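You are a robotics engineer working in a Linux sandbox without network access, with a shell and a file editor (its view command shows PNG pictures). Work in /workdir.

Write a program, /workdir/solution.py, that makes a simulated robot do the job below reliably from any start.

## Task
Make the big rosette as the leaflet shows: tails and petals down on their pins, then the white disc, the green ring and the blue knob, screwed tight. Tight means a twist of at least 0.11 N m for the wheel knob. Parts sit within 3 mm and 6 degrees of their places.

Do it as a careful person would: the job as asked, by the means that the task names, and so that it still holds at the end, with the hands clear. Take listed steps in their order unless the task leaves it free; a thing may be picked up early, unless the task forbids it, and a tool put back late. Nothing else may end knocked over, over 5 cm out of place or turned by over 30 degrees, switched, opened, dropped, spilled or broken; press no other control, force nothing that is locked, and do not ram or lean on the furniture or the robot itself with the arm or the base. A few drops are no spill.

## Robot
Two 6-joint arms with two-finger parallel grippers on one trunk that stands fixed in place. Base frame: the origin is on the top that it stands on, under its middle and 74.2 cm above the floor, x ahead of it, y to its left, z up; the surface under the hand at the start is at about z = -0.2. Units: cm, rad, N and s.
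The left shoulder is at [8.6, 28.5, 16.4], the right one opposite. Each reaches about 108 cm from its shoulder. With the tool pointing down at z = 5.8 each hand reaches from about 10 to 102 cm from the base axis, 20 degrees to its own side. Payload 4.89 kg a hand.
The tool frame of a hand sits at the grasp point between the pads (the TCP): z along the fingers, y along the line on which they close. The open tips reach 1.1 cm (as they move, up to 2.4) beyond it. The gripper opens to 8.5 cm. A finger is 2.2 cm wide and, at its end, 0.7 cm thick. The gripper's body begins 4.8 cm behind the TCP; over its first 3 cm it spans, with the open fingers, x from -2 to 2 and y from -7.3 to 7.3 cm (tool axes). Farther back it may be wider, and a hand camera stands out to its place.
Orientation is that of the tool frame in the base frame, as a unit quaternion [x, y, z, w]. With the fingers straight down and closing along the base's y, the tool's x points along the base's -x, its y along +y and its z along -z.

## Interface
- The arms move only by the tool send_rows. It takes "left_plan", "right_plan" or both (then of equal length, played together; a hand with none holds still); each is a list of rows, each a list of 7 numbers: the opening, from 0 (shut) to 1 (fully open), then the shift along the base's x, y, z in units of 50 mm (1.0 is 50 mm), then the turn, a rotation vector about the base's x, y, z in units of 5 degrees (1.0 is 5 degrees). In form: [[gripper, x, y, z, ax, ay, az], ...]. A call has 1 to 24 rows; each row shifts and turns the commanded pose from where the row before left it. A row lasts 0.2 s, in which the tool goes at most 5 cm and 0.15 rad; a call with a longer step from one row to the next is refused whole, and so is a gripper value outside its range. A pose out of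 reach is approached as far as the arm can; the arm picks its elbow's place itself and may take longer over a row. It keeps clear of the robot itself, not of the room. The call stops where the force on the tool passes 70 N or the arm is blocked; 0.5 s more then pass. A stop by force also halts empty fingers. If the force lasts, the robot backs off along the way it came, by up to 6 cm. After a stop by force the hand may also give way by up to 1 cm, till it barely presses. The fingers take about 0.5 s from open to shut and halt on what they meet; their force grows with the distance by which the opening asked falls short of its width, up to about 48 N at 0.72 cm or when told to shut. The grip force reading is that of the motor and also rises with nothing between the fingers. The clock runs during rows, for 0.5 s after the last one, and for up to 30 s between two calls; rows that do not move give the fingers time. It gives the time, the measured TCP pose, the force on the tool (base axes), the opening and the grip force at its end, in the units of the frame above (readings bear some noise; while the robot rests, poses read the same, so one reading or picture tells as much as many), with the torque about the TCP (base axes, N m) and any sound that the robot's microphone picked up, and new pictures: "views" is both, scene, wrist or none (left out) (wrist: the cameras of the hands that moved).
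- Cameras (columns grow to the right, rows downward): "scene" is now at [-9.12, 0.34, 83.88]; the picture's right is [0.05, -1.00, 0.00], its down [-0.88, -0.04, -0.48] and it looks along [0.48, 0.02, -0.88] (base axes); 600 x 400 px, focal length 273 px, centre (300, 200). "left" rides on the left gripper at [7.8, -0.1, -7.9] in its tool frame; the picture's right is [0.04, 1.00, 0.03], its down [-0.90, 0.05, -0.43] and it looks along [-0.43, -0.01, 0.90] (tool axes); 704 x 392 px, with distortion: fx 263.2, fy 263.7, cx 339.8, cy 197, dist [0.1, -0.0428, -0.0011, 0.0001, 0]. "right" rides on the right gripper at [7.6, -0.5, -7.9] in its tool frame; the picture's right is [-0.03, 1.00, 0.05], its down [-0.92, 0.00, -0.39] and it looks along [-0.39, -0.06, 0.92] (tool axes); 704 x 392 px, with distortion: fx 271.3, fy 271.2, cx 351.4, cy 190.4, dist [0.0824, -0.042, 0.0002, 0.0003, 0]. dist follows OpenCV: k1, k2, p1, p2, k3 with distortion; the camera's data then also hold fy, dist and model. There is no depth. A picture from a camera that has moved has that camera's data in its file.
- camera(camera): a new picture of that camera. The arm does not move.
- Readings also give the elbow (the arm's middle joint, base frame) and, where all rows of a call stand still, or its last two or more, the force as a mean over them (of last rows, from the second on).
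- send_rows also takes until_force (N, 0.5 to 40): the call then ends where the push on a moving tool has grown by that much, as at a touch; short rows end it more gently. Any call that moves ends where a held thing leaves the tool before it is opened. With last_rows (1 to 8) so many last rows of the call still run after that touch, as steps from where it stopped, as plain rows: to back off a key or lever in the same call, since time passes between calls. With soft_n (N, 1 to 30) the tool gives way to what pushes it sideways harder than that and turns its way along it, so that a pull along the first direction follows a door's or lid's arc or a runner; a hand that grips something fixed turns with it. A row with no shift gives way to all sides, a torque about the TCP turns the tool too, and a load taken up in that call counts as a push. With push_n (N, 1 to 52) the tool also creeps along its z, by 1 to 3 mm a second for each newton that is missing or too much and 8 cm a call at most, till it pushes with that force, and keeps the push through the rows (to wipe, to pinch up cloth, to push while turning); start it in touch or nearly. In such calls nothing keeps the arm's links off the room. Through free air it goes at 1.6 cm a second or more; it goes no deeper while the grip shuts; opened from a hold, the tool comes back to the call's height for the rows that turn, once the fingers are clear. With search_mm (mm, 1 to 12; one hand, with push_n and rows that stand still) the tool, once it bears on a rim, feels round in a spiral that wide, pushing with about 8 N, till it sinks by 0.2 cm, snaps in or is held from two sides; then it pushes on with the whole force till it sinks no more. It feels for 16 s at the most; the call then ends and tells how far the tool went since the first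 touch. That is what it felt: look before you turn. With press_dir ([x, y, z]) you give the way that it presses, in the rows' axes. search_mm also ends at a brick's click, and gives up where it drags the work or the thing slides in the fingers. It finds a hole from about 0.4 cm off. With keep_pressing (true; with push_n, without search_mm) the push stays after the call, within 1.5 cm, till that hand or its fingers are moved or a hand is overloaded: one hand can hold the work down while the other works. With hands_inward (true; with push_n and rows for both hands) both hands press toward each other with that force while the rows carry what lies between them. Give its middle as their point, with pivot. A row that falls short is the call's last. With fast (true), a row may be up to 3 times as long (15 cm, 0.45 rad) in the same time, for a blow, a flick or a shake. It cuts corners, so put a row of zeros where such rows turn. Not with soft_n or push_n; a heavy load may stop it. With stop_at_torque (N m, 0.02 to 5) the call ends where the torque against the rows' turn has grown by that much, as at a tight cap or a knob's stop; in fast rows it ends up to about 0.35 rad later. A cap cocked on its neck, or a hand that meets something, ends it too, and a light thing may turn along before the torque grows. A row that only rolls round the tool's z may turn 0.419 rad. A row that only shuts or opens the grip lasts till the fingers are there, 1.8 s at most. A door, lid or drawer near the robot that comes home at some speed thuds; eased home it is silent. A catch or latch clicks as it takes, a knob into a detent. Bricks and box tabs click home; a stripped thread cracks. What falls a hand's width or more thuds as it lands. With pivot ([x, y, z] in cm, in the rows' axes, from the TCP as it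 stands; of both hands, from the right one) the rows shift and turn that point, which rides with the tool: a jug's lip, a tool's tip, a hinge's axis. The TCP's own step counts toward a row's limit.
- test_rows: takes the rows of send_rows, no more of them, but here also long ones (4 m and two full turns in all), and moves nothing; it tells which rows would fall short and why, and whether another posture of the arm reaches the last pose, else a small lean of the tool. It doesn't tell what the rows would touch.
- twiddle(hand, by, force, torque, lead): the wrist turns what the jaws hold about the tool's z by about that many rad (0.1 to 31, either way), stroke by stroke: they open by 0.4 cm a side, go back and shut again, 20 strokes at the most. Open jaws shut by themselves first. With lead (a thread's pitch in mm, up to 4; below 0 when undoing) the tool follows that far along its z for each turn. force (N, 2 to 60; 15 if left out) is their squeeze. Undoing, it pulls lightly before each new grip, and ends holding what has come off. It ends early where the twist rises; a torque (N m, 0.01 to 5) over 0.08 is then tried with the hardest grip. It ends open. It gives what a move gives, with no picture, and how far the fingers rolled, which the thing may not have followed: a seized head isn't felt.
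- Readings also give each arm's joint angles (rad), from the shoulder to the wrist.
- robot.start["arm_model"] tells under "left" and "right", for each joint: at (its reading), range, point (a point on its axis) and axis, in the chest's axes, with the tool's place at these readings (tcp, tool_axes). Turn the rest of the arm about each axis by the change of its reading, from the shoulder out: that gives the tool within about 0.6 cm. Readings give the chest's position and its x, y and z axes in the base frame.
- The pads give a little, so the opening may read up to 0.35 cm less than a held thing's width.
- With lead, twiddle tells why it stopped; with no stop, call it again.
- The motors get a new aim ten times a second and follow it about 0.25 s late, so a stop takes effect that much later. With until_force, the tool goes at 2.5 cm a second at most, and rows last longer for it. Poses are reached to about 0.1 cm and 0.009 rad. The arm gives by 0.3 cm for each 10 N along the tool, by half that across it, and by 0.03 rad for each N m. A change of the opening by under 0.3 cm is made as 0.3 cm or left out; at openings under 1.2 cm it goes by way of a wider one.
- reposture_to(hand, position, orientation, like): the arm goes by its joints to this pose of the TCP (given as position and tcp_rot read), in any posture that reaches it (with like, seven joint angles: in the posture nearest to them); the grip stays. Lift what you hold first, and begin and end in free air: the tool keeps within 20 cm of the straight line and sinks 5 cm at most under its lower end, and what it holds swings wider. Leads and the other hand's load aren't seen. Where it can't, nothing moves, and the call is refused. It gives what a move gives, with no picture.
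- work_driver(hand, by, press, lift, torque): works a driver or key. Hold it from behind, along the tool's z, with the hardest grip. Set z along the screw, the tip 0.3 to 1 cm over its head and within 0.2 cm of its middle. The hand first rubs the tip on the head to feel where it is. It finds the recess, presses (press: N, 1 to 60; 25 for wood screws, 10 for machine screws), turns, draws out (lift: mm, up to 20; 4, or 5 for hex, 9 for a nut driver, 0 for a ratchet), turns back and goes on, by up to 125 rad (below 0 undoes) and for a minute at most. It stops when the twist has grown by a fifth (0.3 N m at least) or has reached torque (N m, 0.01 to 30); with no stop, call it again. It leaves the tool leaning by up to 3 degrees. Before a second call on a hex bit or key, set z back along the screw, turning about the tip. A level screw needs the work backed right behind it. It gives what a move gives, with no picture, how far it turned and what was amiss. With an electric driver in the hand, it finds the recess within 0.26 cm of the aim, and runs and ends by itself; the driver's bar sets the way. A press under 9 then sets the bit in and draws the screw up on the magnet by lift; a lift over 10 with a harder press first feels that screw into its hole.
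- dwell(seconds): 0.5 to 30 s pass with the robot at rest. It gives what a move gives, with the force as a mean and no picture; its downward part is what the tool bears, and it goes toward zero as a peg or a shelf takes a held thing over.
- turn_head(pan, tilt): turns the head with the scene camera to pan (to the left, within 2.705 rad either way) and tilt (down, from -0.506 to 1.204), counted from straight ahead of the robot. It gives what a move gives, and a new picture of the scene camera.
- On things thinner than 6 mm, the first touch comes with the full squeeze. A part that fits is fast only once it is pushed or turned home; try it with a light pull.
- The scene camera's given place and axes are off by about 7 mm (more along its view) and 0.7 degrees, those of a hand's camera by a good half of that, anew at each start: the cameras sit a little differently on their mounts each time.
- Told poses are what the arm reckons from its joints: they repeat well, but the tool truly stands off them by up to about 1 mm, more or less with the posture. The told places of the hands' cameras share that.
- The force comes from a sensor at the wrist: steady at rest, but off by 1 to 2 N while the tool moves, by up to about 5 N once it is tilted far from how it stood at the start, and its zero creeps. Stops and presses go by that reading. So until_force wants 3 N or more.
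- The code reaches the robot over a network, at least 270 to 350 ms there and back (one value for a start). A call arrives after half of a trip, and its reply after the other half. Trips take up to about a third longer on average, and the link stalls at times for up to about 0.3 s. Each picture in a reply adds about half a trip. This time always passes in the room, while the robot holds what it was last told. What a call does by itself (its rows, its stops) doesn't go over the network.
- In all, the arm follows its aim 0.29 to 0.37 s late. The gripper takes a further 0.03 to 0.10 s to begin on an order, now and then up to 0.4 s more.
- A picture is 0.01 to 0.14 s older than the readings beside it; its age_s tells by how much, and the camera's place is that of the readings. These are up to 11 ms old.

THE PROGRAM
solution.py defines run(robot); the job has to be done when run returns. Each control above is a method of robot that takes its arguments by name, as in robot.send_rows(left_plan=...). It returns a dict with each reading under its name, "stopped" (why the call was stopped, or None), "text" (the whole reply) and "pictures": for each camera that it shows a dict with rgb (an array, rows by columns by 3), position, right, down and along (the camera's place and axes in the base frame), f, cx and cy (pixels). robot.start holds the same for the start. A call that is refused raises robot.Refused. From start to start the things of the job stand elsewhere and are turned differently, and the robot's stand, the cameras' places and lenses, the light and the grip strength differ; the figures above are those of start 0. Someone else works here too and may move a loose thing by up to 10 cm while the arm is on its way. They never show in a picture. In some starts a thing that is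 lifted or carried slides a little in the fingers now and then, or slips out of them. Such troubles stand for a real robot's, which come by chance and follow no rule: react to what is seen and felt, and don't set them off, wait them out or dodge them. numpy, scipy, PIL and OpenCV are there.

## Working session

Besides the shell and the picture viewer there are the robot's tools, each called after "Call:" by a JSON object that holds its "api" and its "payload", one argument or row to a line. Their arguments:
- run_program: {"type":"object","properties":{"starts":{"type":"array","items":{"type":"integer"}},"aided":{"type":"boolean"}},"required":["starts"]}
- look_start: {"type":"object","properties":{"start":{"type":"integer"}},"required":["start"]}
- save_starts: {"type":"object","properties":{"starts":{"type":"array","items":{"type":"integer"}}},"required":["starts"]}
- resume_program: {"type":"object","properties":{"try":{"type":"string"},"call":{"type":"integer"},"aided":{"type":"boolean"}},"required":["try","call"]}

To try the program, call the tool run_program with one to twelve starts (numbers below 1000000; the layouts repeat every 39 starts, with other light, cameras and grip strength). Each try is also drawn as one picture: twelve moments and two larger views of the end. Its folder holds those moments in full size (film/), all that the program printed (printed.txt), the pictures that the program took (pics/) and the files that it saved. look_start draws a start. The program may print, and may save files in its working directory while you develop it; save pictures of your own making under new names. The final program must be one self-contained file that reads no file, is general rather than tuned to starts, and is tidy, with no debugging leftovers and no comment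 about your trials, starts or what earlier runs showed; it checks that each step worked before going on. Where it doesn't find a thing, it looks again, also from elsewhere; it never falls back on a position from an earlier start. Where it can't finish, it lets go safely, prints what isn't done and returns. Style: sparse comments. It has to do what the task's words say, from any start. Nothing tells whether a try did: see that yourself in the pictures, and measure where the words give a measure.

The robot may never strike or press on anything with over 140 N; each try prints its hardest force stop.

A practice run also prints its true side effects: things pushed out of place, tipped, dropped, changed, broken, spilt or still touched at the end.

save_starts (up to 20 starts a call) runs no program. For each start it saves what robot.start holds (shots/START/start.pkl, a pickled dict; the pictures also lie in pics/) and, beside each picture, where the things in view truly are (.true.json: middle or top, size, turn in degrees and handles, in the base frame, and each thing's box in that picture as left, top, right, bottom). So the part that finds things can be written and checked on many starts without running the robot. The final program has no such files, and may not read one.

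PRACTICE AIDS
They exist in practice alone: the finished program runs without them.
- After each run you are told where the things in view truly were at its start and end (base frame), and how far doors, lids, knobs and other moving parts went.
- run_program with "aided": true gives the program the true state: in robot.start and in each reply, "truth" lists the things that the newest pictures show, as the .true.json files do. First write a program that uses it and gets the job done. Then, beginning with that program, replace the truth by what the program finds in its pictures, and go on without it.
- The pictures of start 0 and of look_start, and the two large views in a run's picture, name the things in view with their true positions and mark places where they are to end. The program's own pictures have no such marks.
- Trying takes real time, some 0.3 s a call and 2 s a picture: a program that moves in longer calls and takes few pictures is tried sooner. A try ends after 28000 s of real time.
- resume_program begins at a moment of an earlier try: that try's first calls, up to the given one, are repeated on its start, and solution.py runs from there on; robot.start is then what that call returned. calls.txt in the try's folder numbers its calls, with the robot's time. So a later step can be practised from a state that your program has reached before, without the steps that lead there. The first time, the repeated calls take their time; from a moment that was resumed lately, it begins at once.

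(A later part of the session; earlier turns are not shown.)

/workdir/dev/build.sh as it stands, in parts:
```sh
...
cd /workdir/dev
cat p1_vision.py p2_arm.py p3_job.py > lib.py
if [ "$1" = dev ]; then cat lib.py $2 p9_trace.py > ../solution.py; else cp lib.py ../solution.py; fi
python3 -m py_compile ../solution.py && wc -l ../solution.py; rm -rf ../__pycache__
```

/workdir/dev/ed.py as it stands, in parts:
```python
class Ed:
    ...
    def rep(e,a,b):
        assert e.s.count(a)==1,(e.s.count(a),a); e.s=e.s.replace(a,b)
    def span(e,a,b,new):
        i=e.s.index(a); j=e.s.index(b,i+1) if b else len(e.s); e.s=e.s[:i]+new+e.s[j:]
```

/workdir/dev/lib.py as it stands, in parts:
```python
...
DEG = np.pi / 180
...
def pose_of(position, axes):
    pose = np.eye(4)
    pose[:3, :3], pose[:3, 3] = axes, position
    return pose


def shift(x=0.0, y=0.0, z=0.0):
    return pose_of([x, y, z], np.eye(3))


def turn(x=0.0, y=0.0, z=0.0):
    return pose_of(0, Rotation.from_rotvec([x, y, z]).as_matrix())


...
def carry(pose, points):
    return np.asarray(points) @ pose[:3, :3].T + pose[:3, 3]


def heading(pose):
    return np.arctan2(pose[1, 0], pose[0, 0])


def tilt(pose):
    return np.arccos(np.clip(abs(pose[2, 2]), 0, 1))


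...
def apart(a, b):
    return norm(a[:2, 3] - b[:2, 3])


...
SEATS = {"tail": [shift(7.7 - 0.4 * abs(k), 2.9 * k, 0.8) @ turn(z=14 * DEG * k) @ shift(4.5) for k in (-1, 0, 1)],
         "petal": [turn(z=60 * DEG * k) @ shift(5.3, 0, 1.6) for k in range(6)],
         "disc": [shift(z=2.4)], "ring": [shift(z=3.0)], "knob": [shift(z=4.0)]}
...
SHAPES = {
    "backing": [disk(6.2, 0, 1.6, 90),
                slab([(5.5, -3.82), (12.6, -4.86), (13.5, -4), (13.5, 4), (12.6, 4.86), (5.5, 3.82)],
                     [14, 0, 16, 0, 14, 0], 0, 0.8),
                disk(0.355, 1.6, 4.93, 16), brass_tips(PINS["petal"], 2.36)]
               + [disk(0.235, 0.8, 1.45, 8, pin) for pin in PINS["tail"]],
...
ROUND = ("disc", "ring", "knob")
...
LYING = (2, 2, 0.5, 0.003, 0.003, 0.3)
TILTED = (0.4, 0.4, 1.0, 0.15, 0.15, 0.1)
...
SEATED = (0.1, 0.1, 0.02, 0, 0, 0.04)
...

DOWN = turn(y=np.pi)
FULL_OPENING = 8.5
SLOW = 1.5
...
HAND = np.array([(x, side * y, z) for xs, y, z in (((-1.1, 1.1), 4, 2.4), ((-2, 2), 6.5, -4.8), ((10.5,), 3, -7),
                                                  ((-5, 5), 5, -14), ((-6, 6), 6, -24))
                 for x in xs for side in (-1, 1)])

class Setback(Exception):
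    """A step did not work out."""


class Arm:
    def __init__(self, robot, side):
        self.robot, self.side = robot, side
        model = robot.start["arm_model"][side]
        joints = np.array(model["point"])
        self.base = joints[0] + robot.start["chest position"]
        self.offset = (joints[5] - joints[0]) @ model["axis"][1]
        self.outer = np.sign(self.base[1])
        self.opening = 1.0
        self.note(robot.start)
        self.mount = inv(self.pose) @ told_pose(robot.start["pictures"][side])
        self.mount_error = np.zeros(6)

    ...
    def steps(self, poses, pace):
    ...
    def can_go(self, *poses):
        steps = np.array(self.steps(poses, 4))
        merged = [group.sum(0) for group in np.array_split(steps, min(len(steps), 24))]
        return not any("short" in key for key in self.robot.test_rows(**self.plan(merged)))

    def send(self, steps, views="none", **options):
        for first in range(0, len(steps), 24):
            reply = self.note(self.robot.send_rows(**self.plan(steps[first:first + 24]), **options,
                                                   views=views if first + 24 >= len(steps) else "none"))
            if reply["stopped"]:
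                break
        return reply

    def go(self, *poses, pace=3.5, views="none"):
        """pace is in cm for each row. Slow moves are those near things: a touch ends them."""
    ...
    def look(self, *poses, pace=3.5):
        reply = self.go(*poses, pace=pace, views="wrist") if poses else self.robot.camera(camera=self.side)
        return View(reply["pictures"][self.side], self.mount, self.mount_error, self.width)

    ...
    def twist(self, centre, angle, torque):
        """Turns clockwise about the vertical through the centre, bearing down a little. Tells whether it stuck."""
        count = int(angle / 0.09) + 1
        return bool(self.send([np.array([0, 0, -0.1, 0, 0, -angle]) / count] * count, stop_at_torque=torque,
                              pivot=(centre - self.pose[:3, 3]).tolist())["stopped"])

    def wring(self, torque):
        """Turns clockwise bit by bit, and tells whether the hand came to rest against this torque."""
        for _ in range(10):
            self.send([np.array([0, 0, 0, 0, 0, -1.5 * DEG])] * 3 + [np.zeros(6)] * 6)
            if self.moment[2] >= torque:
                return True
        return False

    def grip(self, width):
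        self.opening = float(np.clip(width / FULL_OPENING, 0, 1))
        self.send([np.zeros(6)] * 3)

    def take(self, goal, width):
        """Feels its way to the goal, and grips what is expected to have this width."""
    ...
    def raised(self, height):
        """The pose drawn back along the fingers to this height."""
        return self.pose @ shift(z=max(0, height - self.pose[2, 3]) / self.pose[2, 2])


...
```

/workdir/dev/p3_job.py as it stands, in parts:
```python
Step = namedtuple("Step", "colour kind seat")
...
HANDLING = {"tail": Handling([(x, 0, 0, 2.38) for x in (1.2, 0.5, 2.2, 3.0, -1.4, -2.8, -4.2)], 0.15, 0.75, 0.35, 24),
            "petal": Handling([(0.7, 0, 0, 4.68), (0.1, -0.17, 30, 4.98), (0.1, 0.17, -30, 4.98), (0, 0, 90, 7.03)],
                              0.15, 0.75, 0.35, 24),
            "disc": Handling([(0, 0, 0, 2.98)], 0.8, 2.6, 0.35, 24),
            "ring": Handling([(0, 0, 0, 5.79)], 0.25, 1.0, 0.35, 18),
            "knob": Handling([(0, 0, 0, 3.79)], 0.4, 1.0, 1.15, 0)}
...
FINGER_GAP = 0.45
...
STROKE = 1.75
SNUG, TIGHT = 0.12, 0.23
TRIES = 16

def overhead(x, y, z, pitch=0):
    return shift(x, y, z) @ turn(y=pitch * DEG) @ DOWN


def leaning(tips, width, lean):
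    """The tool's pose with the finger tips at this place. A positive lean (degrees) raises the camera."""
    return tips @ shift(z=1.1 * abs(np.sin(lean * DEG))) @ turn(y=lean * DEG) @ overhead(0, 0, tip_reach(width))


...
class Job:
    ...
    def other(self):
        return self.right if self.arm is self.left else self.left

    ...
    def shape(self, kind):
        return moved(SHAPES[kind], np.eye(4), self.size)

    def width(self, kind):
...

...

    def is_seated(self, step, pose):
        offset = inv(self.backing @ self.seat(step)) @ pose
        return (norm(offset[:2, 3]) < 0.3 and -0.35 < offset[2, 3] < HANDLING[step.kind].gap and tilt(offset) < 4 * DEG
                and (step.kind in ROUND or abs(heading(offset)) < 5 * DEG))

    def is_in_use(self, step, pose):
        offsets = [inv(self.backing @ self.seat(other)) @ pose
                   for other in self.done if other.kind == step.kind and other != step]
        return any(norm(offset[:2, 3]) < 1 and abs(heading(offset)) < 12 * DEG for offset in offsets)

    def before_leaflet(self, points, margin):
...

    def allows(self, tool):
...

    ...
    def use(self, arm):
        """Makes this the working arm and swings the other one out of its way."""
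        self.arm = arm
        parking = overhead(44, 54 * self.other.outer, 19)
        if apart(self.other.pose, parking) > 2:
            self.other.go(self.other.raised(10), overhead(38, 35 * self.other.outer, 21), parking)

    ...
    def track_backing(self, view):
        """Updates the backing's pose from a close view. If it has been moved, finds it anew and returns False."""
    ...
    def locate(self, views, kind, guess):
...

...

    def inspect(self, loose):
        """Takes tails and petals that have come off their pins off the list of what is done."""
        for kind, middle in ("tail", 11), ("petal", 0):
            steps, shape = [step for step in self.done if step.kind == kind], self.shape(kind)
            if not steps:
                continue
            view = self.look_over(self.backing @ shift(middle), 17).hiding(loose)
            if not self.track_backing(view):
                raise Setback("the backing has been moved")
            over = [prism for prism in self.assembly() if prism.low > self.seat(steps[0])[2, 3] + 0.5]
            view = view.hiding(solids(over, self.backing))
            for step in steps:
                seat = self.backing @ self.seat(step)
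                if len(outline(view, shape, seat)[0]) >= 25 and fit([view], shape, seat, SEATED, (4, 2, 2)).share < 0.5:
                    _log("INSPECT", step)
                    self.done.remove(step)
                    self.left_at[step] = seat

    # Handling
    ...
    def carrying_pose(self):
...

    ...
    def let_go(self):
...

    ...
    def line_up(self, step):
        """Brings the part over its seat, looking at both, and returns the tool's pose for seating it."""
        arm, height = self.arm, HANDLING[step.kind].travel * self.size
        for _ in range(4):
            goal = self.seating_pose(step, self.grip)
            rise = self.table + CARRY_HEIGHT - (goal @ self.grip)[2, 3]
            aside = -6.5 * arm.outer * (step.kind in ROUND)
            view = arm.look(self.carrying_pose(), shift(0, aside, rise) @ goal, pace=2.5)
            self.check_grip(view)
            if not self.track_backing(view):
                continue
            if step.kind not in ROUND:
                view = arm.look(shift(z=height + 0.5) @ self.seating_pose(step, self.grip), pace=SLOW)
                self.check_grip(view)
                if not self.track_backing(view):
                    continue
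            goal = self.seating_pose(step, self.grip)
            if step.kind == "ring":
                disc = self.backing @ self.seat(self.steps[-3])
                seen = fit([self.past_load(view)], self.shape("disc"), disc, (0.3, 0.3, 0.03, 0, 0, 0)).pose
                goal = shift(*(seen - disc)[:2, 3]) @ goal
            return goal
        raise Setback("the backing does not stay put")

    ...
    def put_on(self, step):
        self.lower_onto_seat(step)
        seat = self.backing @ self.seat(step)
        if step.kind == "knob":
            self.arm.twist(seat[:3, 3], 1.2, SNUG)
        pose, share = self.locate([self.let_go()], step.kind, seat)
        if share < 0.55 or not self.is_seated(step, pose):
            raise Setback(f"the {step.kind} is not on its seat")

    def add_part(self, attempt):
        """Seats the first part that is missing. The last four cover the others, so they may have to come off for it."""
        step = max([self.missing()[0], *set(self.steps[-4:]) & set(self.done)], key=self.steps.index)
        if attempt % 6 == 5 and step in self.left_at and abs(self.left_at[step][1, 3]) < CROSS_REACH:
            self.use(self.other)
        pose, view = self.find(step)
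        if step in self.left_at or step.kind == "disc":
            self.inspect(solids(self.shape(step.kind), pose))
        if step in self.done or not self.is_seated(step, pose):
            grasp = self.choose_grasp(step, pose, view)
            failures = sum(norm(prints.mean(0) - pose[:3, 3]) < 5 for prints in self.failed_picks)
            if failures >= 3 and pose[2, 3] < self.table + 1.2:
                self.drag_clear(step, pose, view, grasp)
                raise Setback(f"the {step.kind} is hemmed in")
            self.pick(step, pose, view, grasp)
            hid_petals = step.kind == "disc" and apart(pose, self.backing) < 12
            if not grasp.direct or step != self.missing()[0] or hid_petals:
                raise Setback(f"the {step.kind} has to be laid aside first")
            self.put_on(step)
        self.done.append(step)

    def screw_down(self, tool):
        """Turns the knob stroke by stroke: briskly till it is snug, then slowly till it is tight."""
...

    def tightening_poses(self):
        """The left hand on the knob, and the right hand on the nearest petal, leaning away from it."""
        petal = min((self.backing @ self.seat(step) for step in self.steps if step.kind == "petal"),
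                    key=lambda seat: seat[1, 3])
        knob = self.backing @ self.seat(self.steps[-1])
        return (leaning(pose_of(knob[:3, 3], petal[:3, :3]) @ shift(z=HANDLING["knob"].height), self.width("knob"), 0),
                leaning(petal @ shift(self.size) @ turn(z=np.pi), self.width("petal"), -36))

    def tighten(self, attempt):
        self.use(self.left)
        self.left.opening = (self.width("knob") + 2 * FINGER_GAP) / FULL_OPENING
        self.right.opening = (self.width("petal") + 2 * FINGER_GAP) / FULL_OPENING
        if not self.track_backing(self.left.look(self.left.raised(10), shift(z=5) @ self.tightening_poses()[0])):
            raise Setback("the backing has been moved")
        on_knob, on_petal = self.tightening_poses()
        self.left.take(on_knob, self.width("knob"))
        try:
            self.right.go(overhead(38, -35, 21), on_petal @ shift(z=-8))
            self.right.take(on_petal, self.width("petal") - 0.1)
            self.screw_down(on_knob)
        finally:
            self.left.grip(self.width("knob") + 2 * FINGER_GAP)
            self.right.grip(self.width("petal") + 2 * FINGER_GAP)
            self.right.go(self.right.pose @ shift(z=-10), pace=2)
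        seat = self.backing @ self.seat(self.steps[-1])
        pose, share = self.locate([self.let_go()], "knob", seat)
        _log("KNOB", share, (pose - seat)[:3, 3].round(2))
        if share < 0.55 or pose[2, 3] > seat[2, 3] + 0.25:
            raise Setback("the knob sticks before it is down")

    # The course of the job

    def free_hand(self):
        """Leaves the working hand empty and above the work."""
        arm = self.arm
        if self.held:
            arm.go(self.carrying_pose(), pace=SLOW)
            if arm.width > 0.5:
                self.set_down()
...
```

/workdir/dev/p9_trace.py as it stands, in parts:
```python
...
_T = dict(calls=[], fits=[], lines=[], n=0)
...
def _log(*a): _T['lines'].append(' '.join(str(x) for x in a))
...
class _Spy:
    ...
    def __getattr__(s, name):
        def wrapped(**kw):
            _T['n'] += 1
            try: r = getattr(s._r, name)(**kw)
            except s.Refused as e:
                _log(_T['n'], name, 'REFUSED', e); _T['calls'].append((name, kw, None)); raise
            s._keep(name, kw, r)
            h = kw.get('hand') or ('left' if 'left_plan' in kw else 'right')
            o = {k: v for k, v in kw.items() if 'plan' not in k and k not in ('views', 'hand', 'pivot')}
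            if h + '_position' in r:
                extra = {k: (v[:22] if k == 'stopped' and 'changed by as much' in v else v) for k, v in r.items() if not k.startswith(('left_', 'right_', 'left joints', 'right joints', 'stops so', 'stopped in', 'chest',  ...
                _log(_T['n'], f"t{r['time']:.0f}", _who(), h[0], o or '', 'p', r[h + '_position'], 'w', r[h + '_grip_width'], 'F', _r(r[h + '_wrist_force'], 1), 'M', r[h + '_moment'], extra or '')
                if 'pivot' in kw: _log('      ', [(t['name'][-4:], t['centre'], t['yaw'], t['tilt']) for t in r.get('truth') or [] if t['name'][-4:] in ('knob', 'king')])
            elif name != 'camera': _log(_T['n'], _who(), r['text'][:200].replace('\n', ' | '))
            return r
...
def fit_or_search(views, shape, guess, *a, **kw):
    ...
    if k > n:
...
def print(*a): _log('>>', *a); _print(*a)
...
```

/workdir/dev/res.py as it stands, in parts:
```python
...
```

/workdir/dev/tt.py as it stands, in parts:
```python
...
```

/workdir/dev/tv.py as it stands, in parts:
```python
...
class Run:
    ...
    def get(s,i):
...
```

Call:
{"api": "resume_program", "payload": {
  "try": "025_start0",
  "call": 415,
  "aided": true
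}}

```text
start 0: the program ran to its end; ended at 1218 s after 18 calls; force stops 0; side effects: rosette petal1 is still touched; picture: runs/028_start0/film.png
truly, at the start (base frame, cm): rosette backing middle [31.2, 3.7, 2.2], turned 30.0 degrees; rosette petal middle [30.0, -20.7, 1.3], turned -38.0 degrees; rosette petal middle [30.7, -30.5, 1.3], turned -87.0 degrees; rosette petal middle [38.6, -18.3, 1.3], turned -87.0 degrees; rosette petal middle [39.2, -30.0, 1.3], turned -87.0 degrees; rosette petal middle [47.0, -17.8, 1.3], turned -87.0 degrees; rosette petal middle [47.6, -29.6, 1.3], turned -87.0 degrees; rosette tail middle [27.8, 39.0, 1.5], turned 175.0 degrees; rosette tail middle [27.3, 33.1, 1.5], turned 175.0 degrees; rosette disc middle [40.2, 40.1, 1.1], turned 58.0 degrees; rosette ring middle [41.2, 23.2, 0.8], turned 14.0 degrees; wheel knob middle [29.2, 25.5, 1.0], turned -148.0 degrees; petal tray middle [38.9, -24.1, 0.5], turned -87.0 degrees; big rosette leaflet middle [62.9, 8.8, 13.1], turned -88.0 degrees; white t-shirt middle [42.9, -48.0, 3.0], its own corners (two of the hem, then the upper outer ends) [[35.0, -48.8, -0.1], [42.1, -47.7, -0.1], [48.1, -57.7, -0.1], [37.1, -40.6, -0.1]], the middle of its top edge [51.3, -50.0, 0.3], 20% lying open; rosette parts tray middle [34.1, 34.3, 0.6], turned -95.0 degrees
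truly, at the end (base frame, cm): rosette backing middle [31.9, 5.6, 2.2], turned -3.0 degrees; rosette petal middle [27.8, 11.7, 1.7], turned 147.0 degrees; rosette petal middle [31.9, 4.1, 1.7], turned -90.0 degrees; rosette petal middle [32.3, 14.0, 1.7], turned 87.0 degrees; rosette petal middle [36.3, 6.3, 1.7], turned -34.0 degrees; rosette petal middle [36.5, 11.3, 1.7], turned 26.0 degrees; rosette petal middle [27.5, 6.7, 1.7], turned -154.0 degrees; rosette tail middle [27.7, -1.9, 0.9], turned -107.0 degrees; rosette tail middle [31.4, -2.6, 0.9], turned -94.0 degrees; rosette tail middle [35.2, -2.3, 0.9], turned -80.0 degrees; rosette disc middle [32.1, 9.1, 2.9], turned -83.0 degrees; rosette ring middle [32.1, 9.1, 3.1], turned 172.0 degrees; wheel knob middle [32.0, 9.0, 4.3], turned 47.0 degrees; petal tray middle [38.9, -24.1, 0.5], turned -87.0 degrees; rosette parts tray middle [34.1, 34.3, 0.6], turned -95.0 degrees; big rosette leaflet middle [62.9, 8.8, 13.1], turned -88.0 degrees
0.05 (141, 29) 1128.2 0.459 {'stopped': 'the twist at the wrist rose to the torque asked for', 'fingers rolled': '0.0', 'strokes': '2'}
0.12 (134, 29) 1140.9 0.379 {'stopped': 'the twist at the wrist rose to the torque asked for', 'fingers rolled': '0.017', 'strokes': '2'}
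0.2 (132, 29) 1153.8 0.37 {'stopped': 'the twist at the wrist rose to the torque asked for', 'fingers rolled': '0.0', 'strokes': '2'}
0.3 (121, 28) 1167.1 0.194 {'stopped': 'the twist at the wrist rose to the torque asked for', 'fingers rolled': '0.087', 'strokes': '2'}
0.45 (113, 28) 1180.4 0.106 {'stopped': 'the twist at the wrist rose to the torque asked for', 'fingers rolled': '0.0', 'strokes': '2'}
0.6 (100, 25) 1194.0 -0.182 {'stopped': 'the twist at the wrist rose to the torque asked for', 'fingers rolled': '0.122', 'strokes': '2'}
0.8 (67, 16) 1201.5 -0.997 {'fingers rolled': '0.803', 'strokes': '1'}
1.1 (57, 8) 1210.0 -1.808 {'fingers rolled': '0.803', 'strokes': '1'}
1.5 (50, -3) 1217.7 -2.627 {'fingers rolled': '0.803', 'strokes': '1'}
```

```bash
cd /workdir/dev
python3 - <<'E'
from ed import Ed
with Ed('p2_arm.py') as e:
    e.span("    def wring(","    def grip(",'''    def wring(self, torque):
        """Turns clockwise bit by bit till the hand rests against this torque. The reading chatters, so many count."""
        readings = []
        for _ in range(14):
            self.send([np.array([0, 0, 0, 0, 0, -2 * DEG])] * 3 + [np.zeros(6)] * 2)
            readings += [self.robot.dwell(seconds=0.5)[self.side + "_moment"][2] for _ in range(6)]
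            if sum(readings[-12:]) / 12 >= torque:
                return True
        return False

''')
with Ed('p3_job.py') as e:
    e.rep("SNUG, TIGHT = 0.12, 0.23","SNUG, TIGHT = 0.15, 0.22")
    e.span("    def is_seated(","    def is_in_use","")
    e.rep('''    def inspect(self, loose):''','''    def is_seated(self, step, view):
        seat, gap = self.backing @ self.seat(step), HANDLING[step.kind].gap
        spread, most_tilt = (LYING, 10 * DEG) if step.kind == "knob" else (SEATED, 5 * DEG)
        pose, share = fit_or_search([view], self.shape(step.kind), seat, spread, TILTED)
        offset = inv(seat) @ pose
        return (share > 0.55 and norm(offset[:2, 3]) < 0.35 and -0.35 < offset[2, 3] < gap and tilt(offset) < most_tilt
                and (step.kind in ROUND or abs(heading(offset)) < 6 * DEG))

    def inspect(self, loose):''')
    e.rep('''        seat = self.backing @ self.seat(step)
        if step.kind == "knob":
            self.arm.twist(seat[:3, 3], 1.2, SNUG)
        pose, share = self.locate([self.let_go()], step.kind, seat)
        if share < 0.55 or not self.is_seated(step, pose):
''','''        if step.kind == "knob":
            self.arm.twist((self.arm.pose @ self.grip)[:3, 3], 1.2, SNUG)
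        if not self.is_seated(step, self.let_go()):
''')
    e.rep("if step in self.done or not self.is_seated(step, pose):","if step in self.done or apart(pose, self.backing @ self.seat(step)) > 1 or not self.is_seated(step, view):")
    e.rep('''            aside = -6.5 * arm.outer * (step.kind in ROUND)
            view = arm.look(self.carrying_pose(), shift(0, aside, rise) @ goal, pace=2.5)
''','''            # Unless the camera is over the holes, the hand has to stand aside to see enough of the backing.
            aside = 6.5 if step.kind in ROUND else 11 * (self.grip[0, 0] > 0)
            view = arm.look(self.carrying_pose(), shift(*-aside * goal[:2, 0], rise) @ goal, pace=2.5)
''')
    e.rep("            if step.kind not in ROUND:\n                view = arm.look(shift(z=height","            if not aside:\n                view = arm.look(shift(z=height")
    e.span("    def tightening_poses","    # The course of the job",'''    def tightening_poses(self):
        """The working hand on the knob, and the other one on a petal on its own side, leaning away."""
        knob = self.backing @ self.seat(self.steps[-1]) @ shift(z=HANDLING["knob"].height)
        petals = [self.backing @ self.seat(step) for step in self.steps if step.kind == "petal"]
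        for petal in sorted(petals, key=lambda petal: self.arm.outer * petal[1, 3])[:3]:
            on_knob = leaning(pose_of(knob[:3, 3], petal[:3, :3]), self.width("knob"), 0)
            on_petal = leaning(petal @ shift(self.size) @ turn(z=np.pi), self.width("petal"), -36)
            if (all(self.allows(on_knob @ turn(z=end * STROKE / 2)) for end in (-1, 1))
                    and self.before_leaflet(carry(on_petal @ shift(z=-10), HAND), 1)
                    and self.other.can_go(self.other.waypoint, on_petal @ shift(z=-10), on_petal)):
                return on_knob, on_petal
        raise Setback("the rosette cannot be held still")

    def tighten(self, attempt):
        self.use(self.arms[attempt // 2 % 2])
        arm, holder = self.arm, self.other
        arm.opening = (self.width("knob") + 2 * FINGER_GAP) / FULL_OPENING
        holder.opening = (self.width("petal") + 2 * FINGER_GAP) / FULL_OPENING
        if not self.track_backing(arm.look(arm.raised(10), shift(z=5) @ self.tightening_poses()[0])):
            raise Setback("the backing has been moved")
        on_knob, on_petal = self.tightening_poses()
        arm.take(on_knob, self.width("knob"))
        try:
            holder.go(holder.waypoint, on_petal @ shift(z=-8))
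            holder.take(on_petal, self.width("petal") - 0.1)
            self.screw_down(on_knob)
        finally:
            arm.grip(self.width("knob") + 2 * FINGER_GAP)
            holder.grip(self.width("petal") + 2 * FINGER_GAP)
            holder.go(holder.raised(11), pace=2)
        seat = self.backing @ self.seat(self.steps[-1])
        pose, share = self.locate([self.let_go()], "knob", seat)
        _log("KNOB", round(share, 2), (pose - seat)[:3, 3].round(2))
        if share < 0.55 or pose[2, 3] > seat[2, 3] + 0.3:
            raise Setback("the knob sticks before it is down")

''')
    e.rep("overhead(38, 35 * self.other.outer, 21), parking)","self.other.waypoint, self.other.parking)")
    e.rep('''        parking = overhead(44, 54 * self.other.outer, 19)
        if apart(self.other.pose, parking) > 2:''','''        if apart(self.other.pose, self.other.parking) > 2:''')
    e.span("def overhead(","def leaning(","")
with Ed('p2_arm.py') as e:
    e.rep('''class Setback(''','''def overhead(x, y, z, pitch=0):
    return shift(x, y, z) @ turn(y=(180 + pitch) * DEG)


class Setback(''')
    e.rep("DOWN = turn(y=np.pi)\n","")
    e.rep('''        self.opening = 1.0
''','''        self.waypoint, self.parking = overhead(38, 35 * self.outer, 21), overhead(44, 54 * self.outer, 19)
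        self.opening = 1.0
''')
with Ed('p9_trace.py') as e:
    e.rep("h = kw.get('hand') or ('left' if 'left_plan' in kw else 'right')","h = _T['h'] = kw.get('hand') or ('left' if 'left_plan' in kw else 'right' if 'right_plan' in kw else _T.get('h', 'left'))")
with Ed('res.py') as e:
    e.span("    w=[",None,'''    w=[float(l.split()[-1].strip('] ')) for l in L if '/wring' in l and 'seconds' in l]
    print(d.split('/')[-1],'wring',len(w)//6,np.reshape(w,(-1,6)).mean(1).round(2)[-7:],*ev)
''')
E
./build.sh dev; grep -n DOWN lib.py; cat > t12.py <<'E'
from tv import *
from multiprocessing import Pool
def one(name):
    R=Run(name); out=[]; J=Job.__new__(Job)
    for i,f in enumerate(R.fits):
        if not f.get('chosen'): continue
        if 'track_backing' in f['who']: J.backing=f['pose']; J.size=f['shape'][0][3]/1.6
        if f['who'].endswith(('find/locate','layer/locate')) or f['who']=='locate':
            (v,),sh,f=R.get(i); kind=[k for k in SHAPES if len(SHAPES[k][0].points)==len(sh[0].points) and len(SHAPES[k])==len(sh)][0]
            step=min([Step('x',kind,k) for k in range(len(SEATS[kind]))],key=lambda s:apart(J.backing@J.seat(s),f['pose'])); seat=J.backing@J.seat(step)
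            if apart(seat,f['pose'])>1: continue
            t=min([t for t in v.truth if t['name'].endswith(kind)],key=lambda t:norm(t['centre'][:2]-seat[:2,3]))
            d=norm(t['centre'][:2]-seat[:2,3]); dz=t['foot_top_z'][0]-seat[2,3]; tl=min(t['tilt'],180-t['tilt'])
            true=d<.35 and dz<HANDLING[kind].gap and tl<4 and (kind in ROUND or abs((t['yaw']-heading(seat)/DEG+180)%360-180)<6)
            out.append((name,i,kind,true,J.is_seated(step,v),round(d,2),round(dz,2),tl))
    return out
if __name__=='__main__':
    names=[d.split('/')[-1] for d in glob.glob('/workdir/runs/02[245]_*')]
    with Pool(2) as p: res=sum(p.map(one,names),[])
    print(len(res),sum(r[3] for r in res))
    for r in res:
        if r[3]!=r[4] or not r[3]: print(*r)
E
python3 t12.py
```

```text
1303 ../solution.py
157 148
022_start4 130 tail False False 0.39 -0.77 17
022_start4 577 petal True False 0.1 -0.1 0
024_start5 1690 knob True False 0.04 0.79 0
024_start5 1770 knob True False 0.04 0.78 0
024_start5 1850 knob True False 0.03 0.78 0
025_start9 608 knob False True 0.3 0.6 9
025_start9 654 knob False False 0.3 0.6 9
024_start8 557 petal False False 0.62 -0.23 13
024_start8 660 petal False False 0.9 0.75 1
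022_start1 129 tail False False 0.83 -0.1 0
024_start3 816 petal False False 0.75 0.09 0
024_start1 123 tail False False 0.77 -0.8 11
024_start1 776 petal False False 4.03 -2.03 90
025_start11 626 ring True False 0.16 0.05 0
025_start11 701 ring True False 0.09 0.06 0
```

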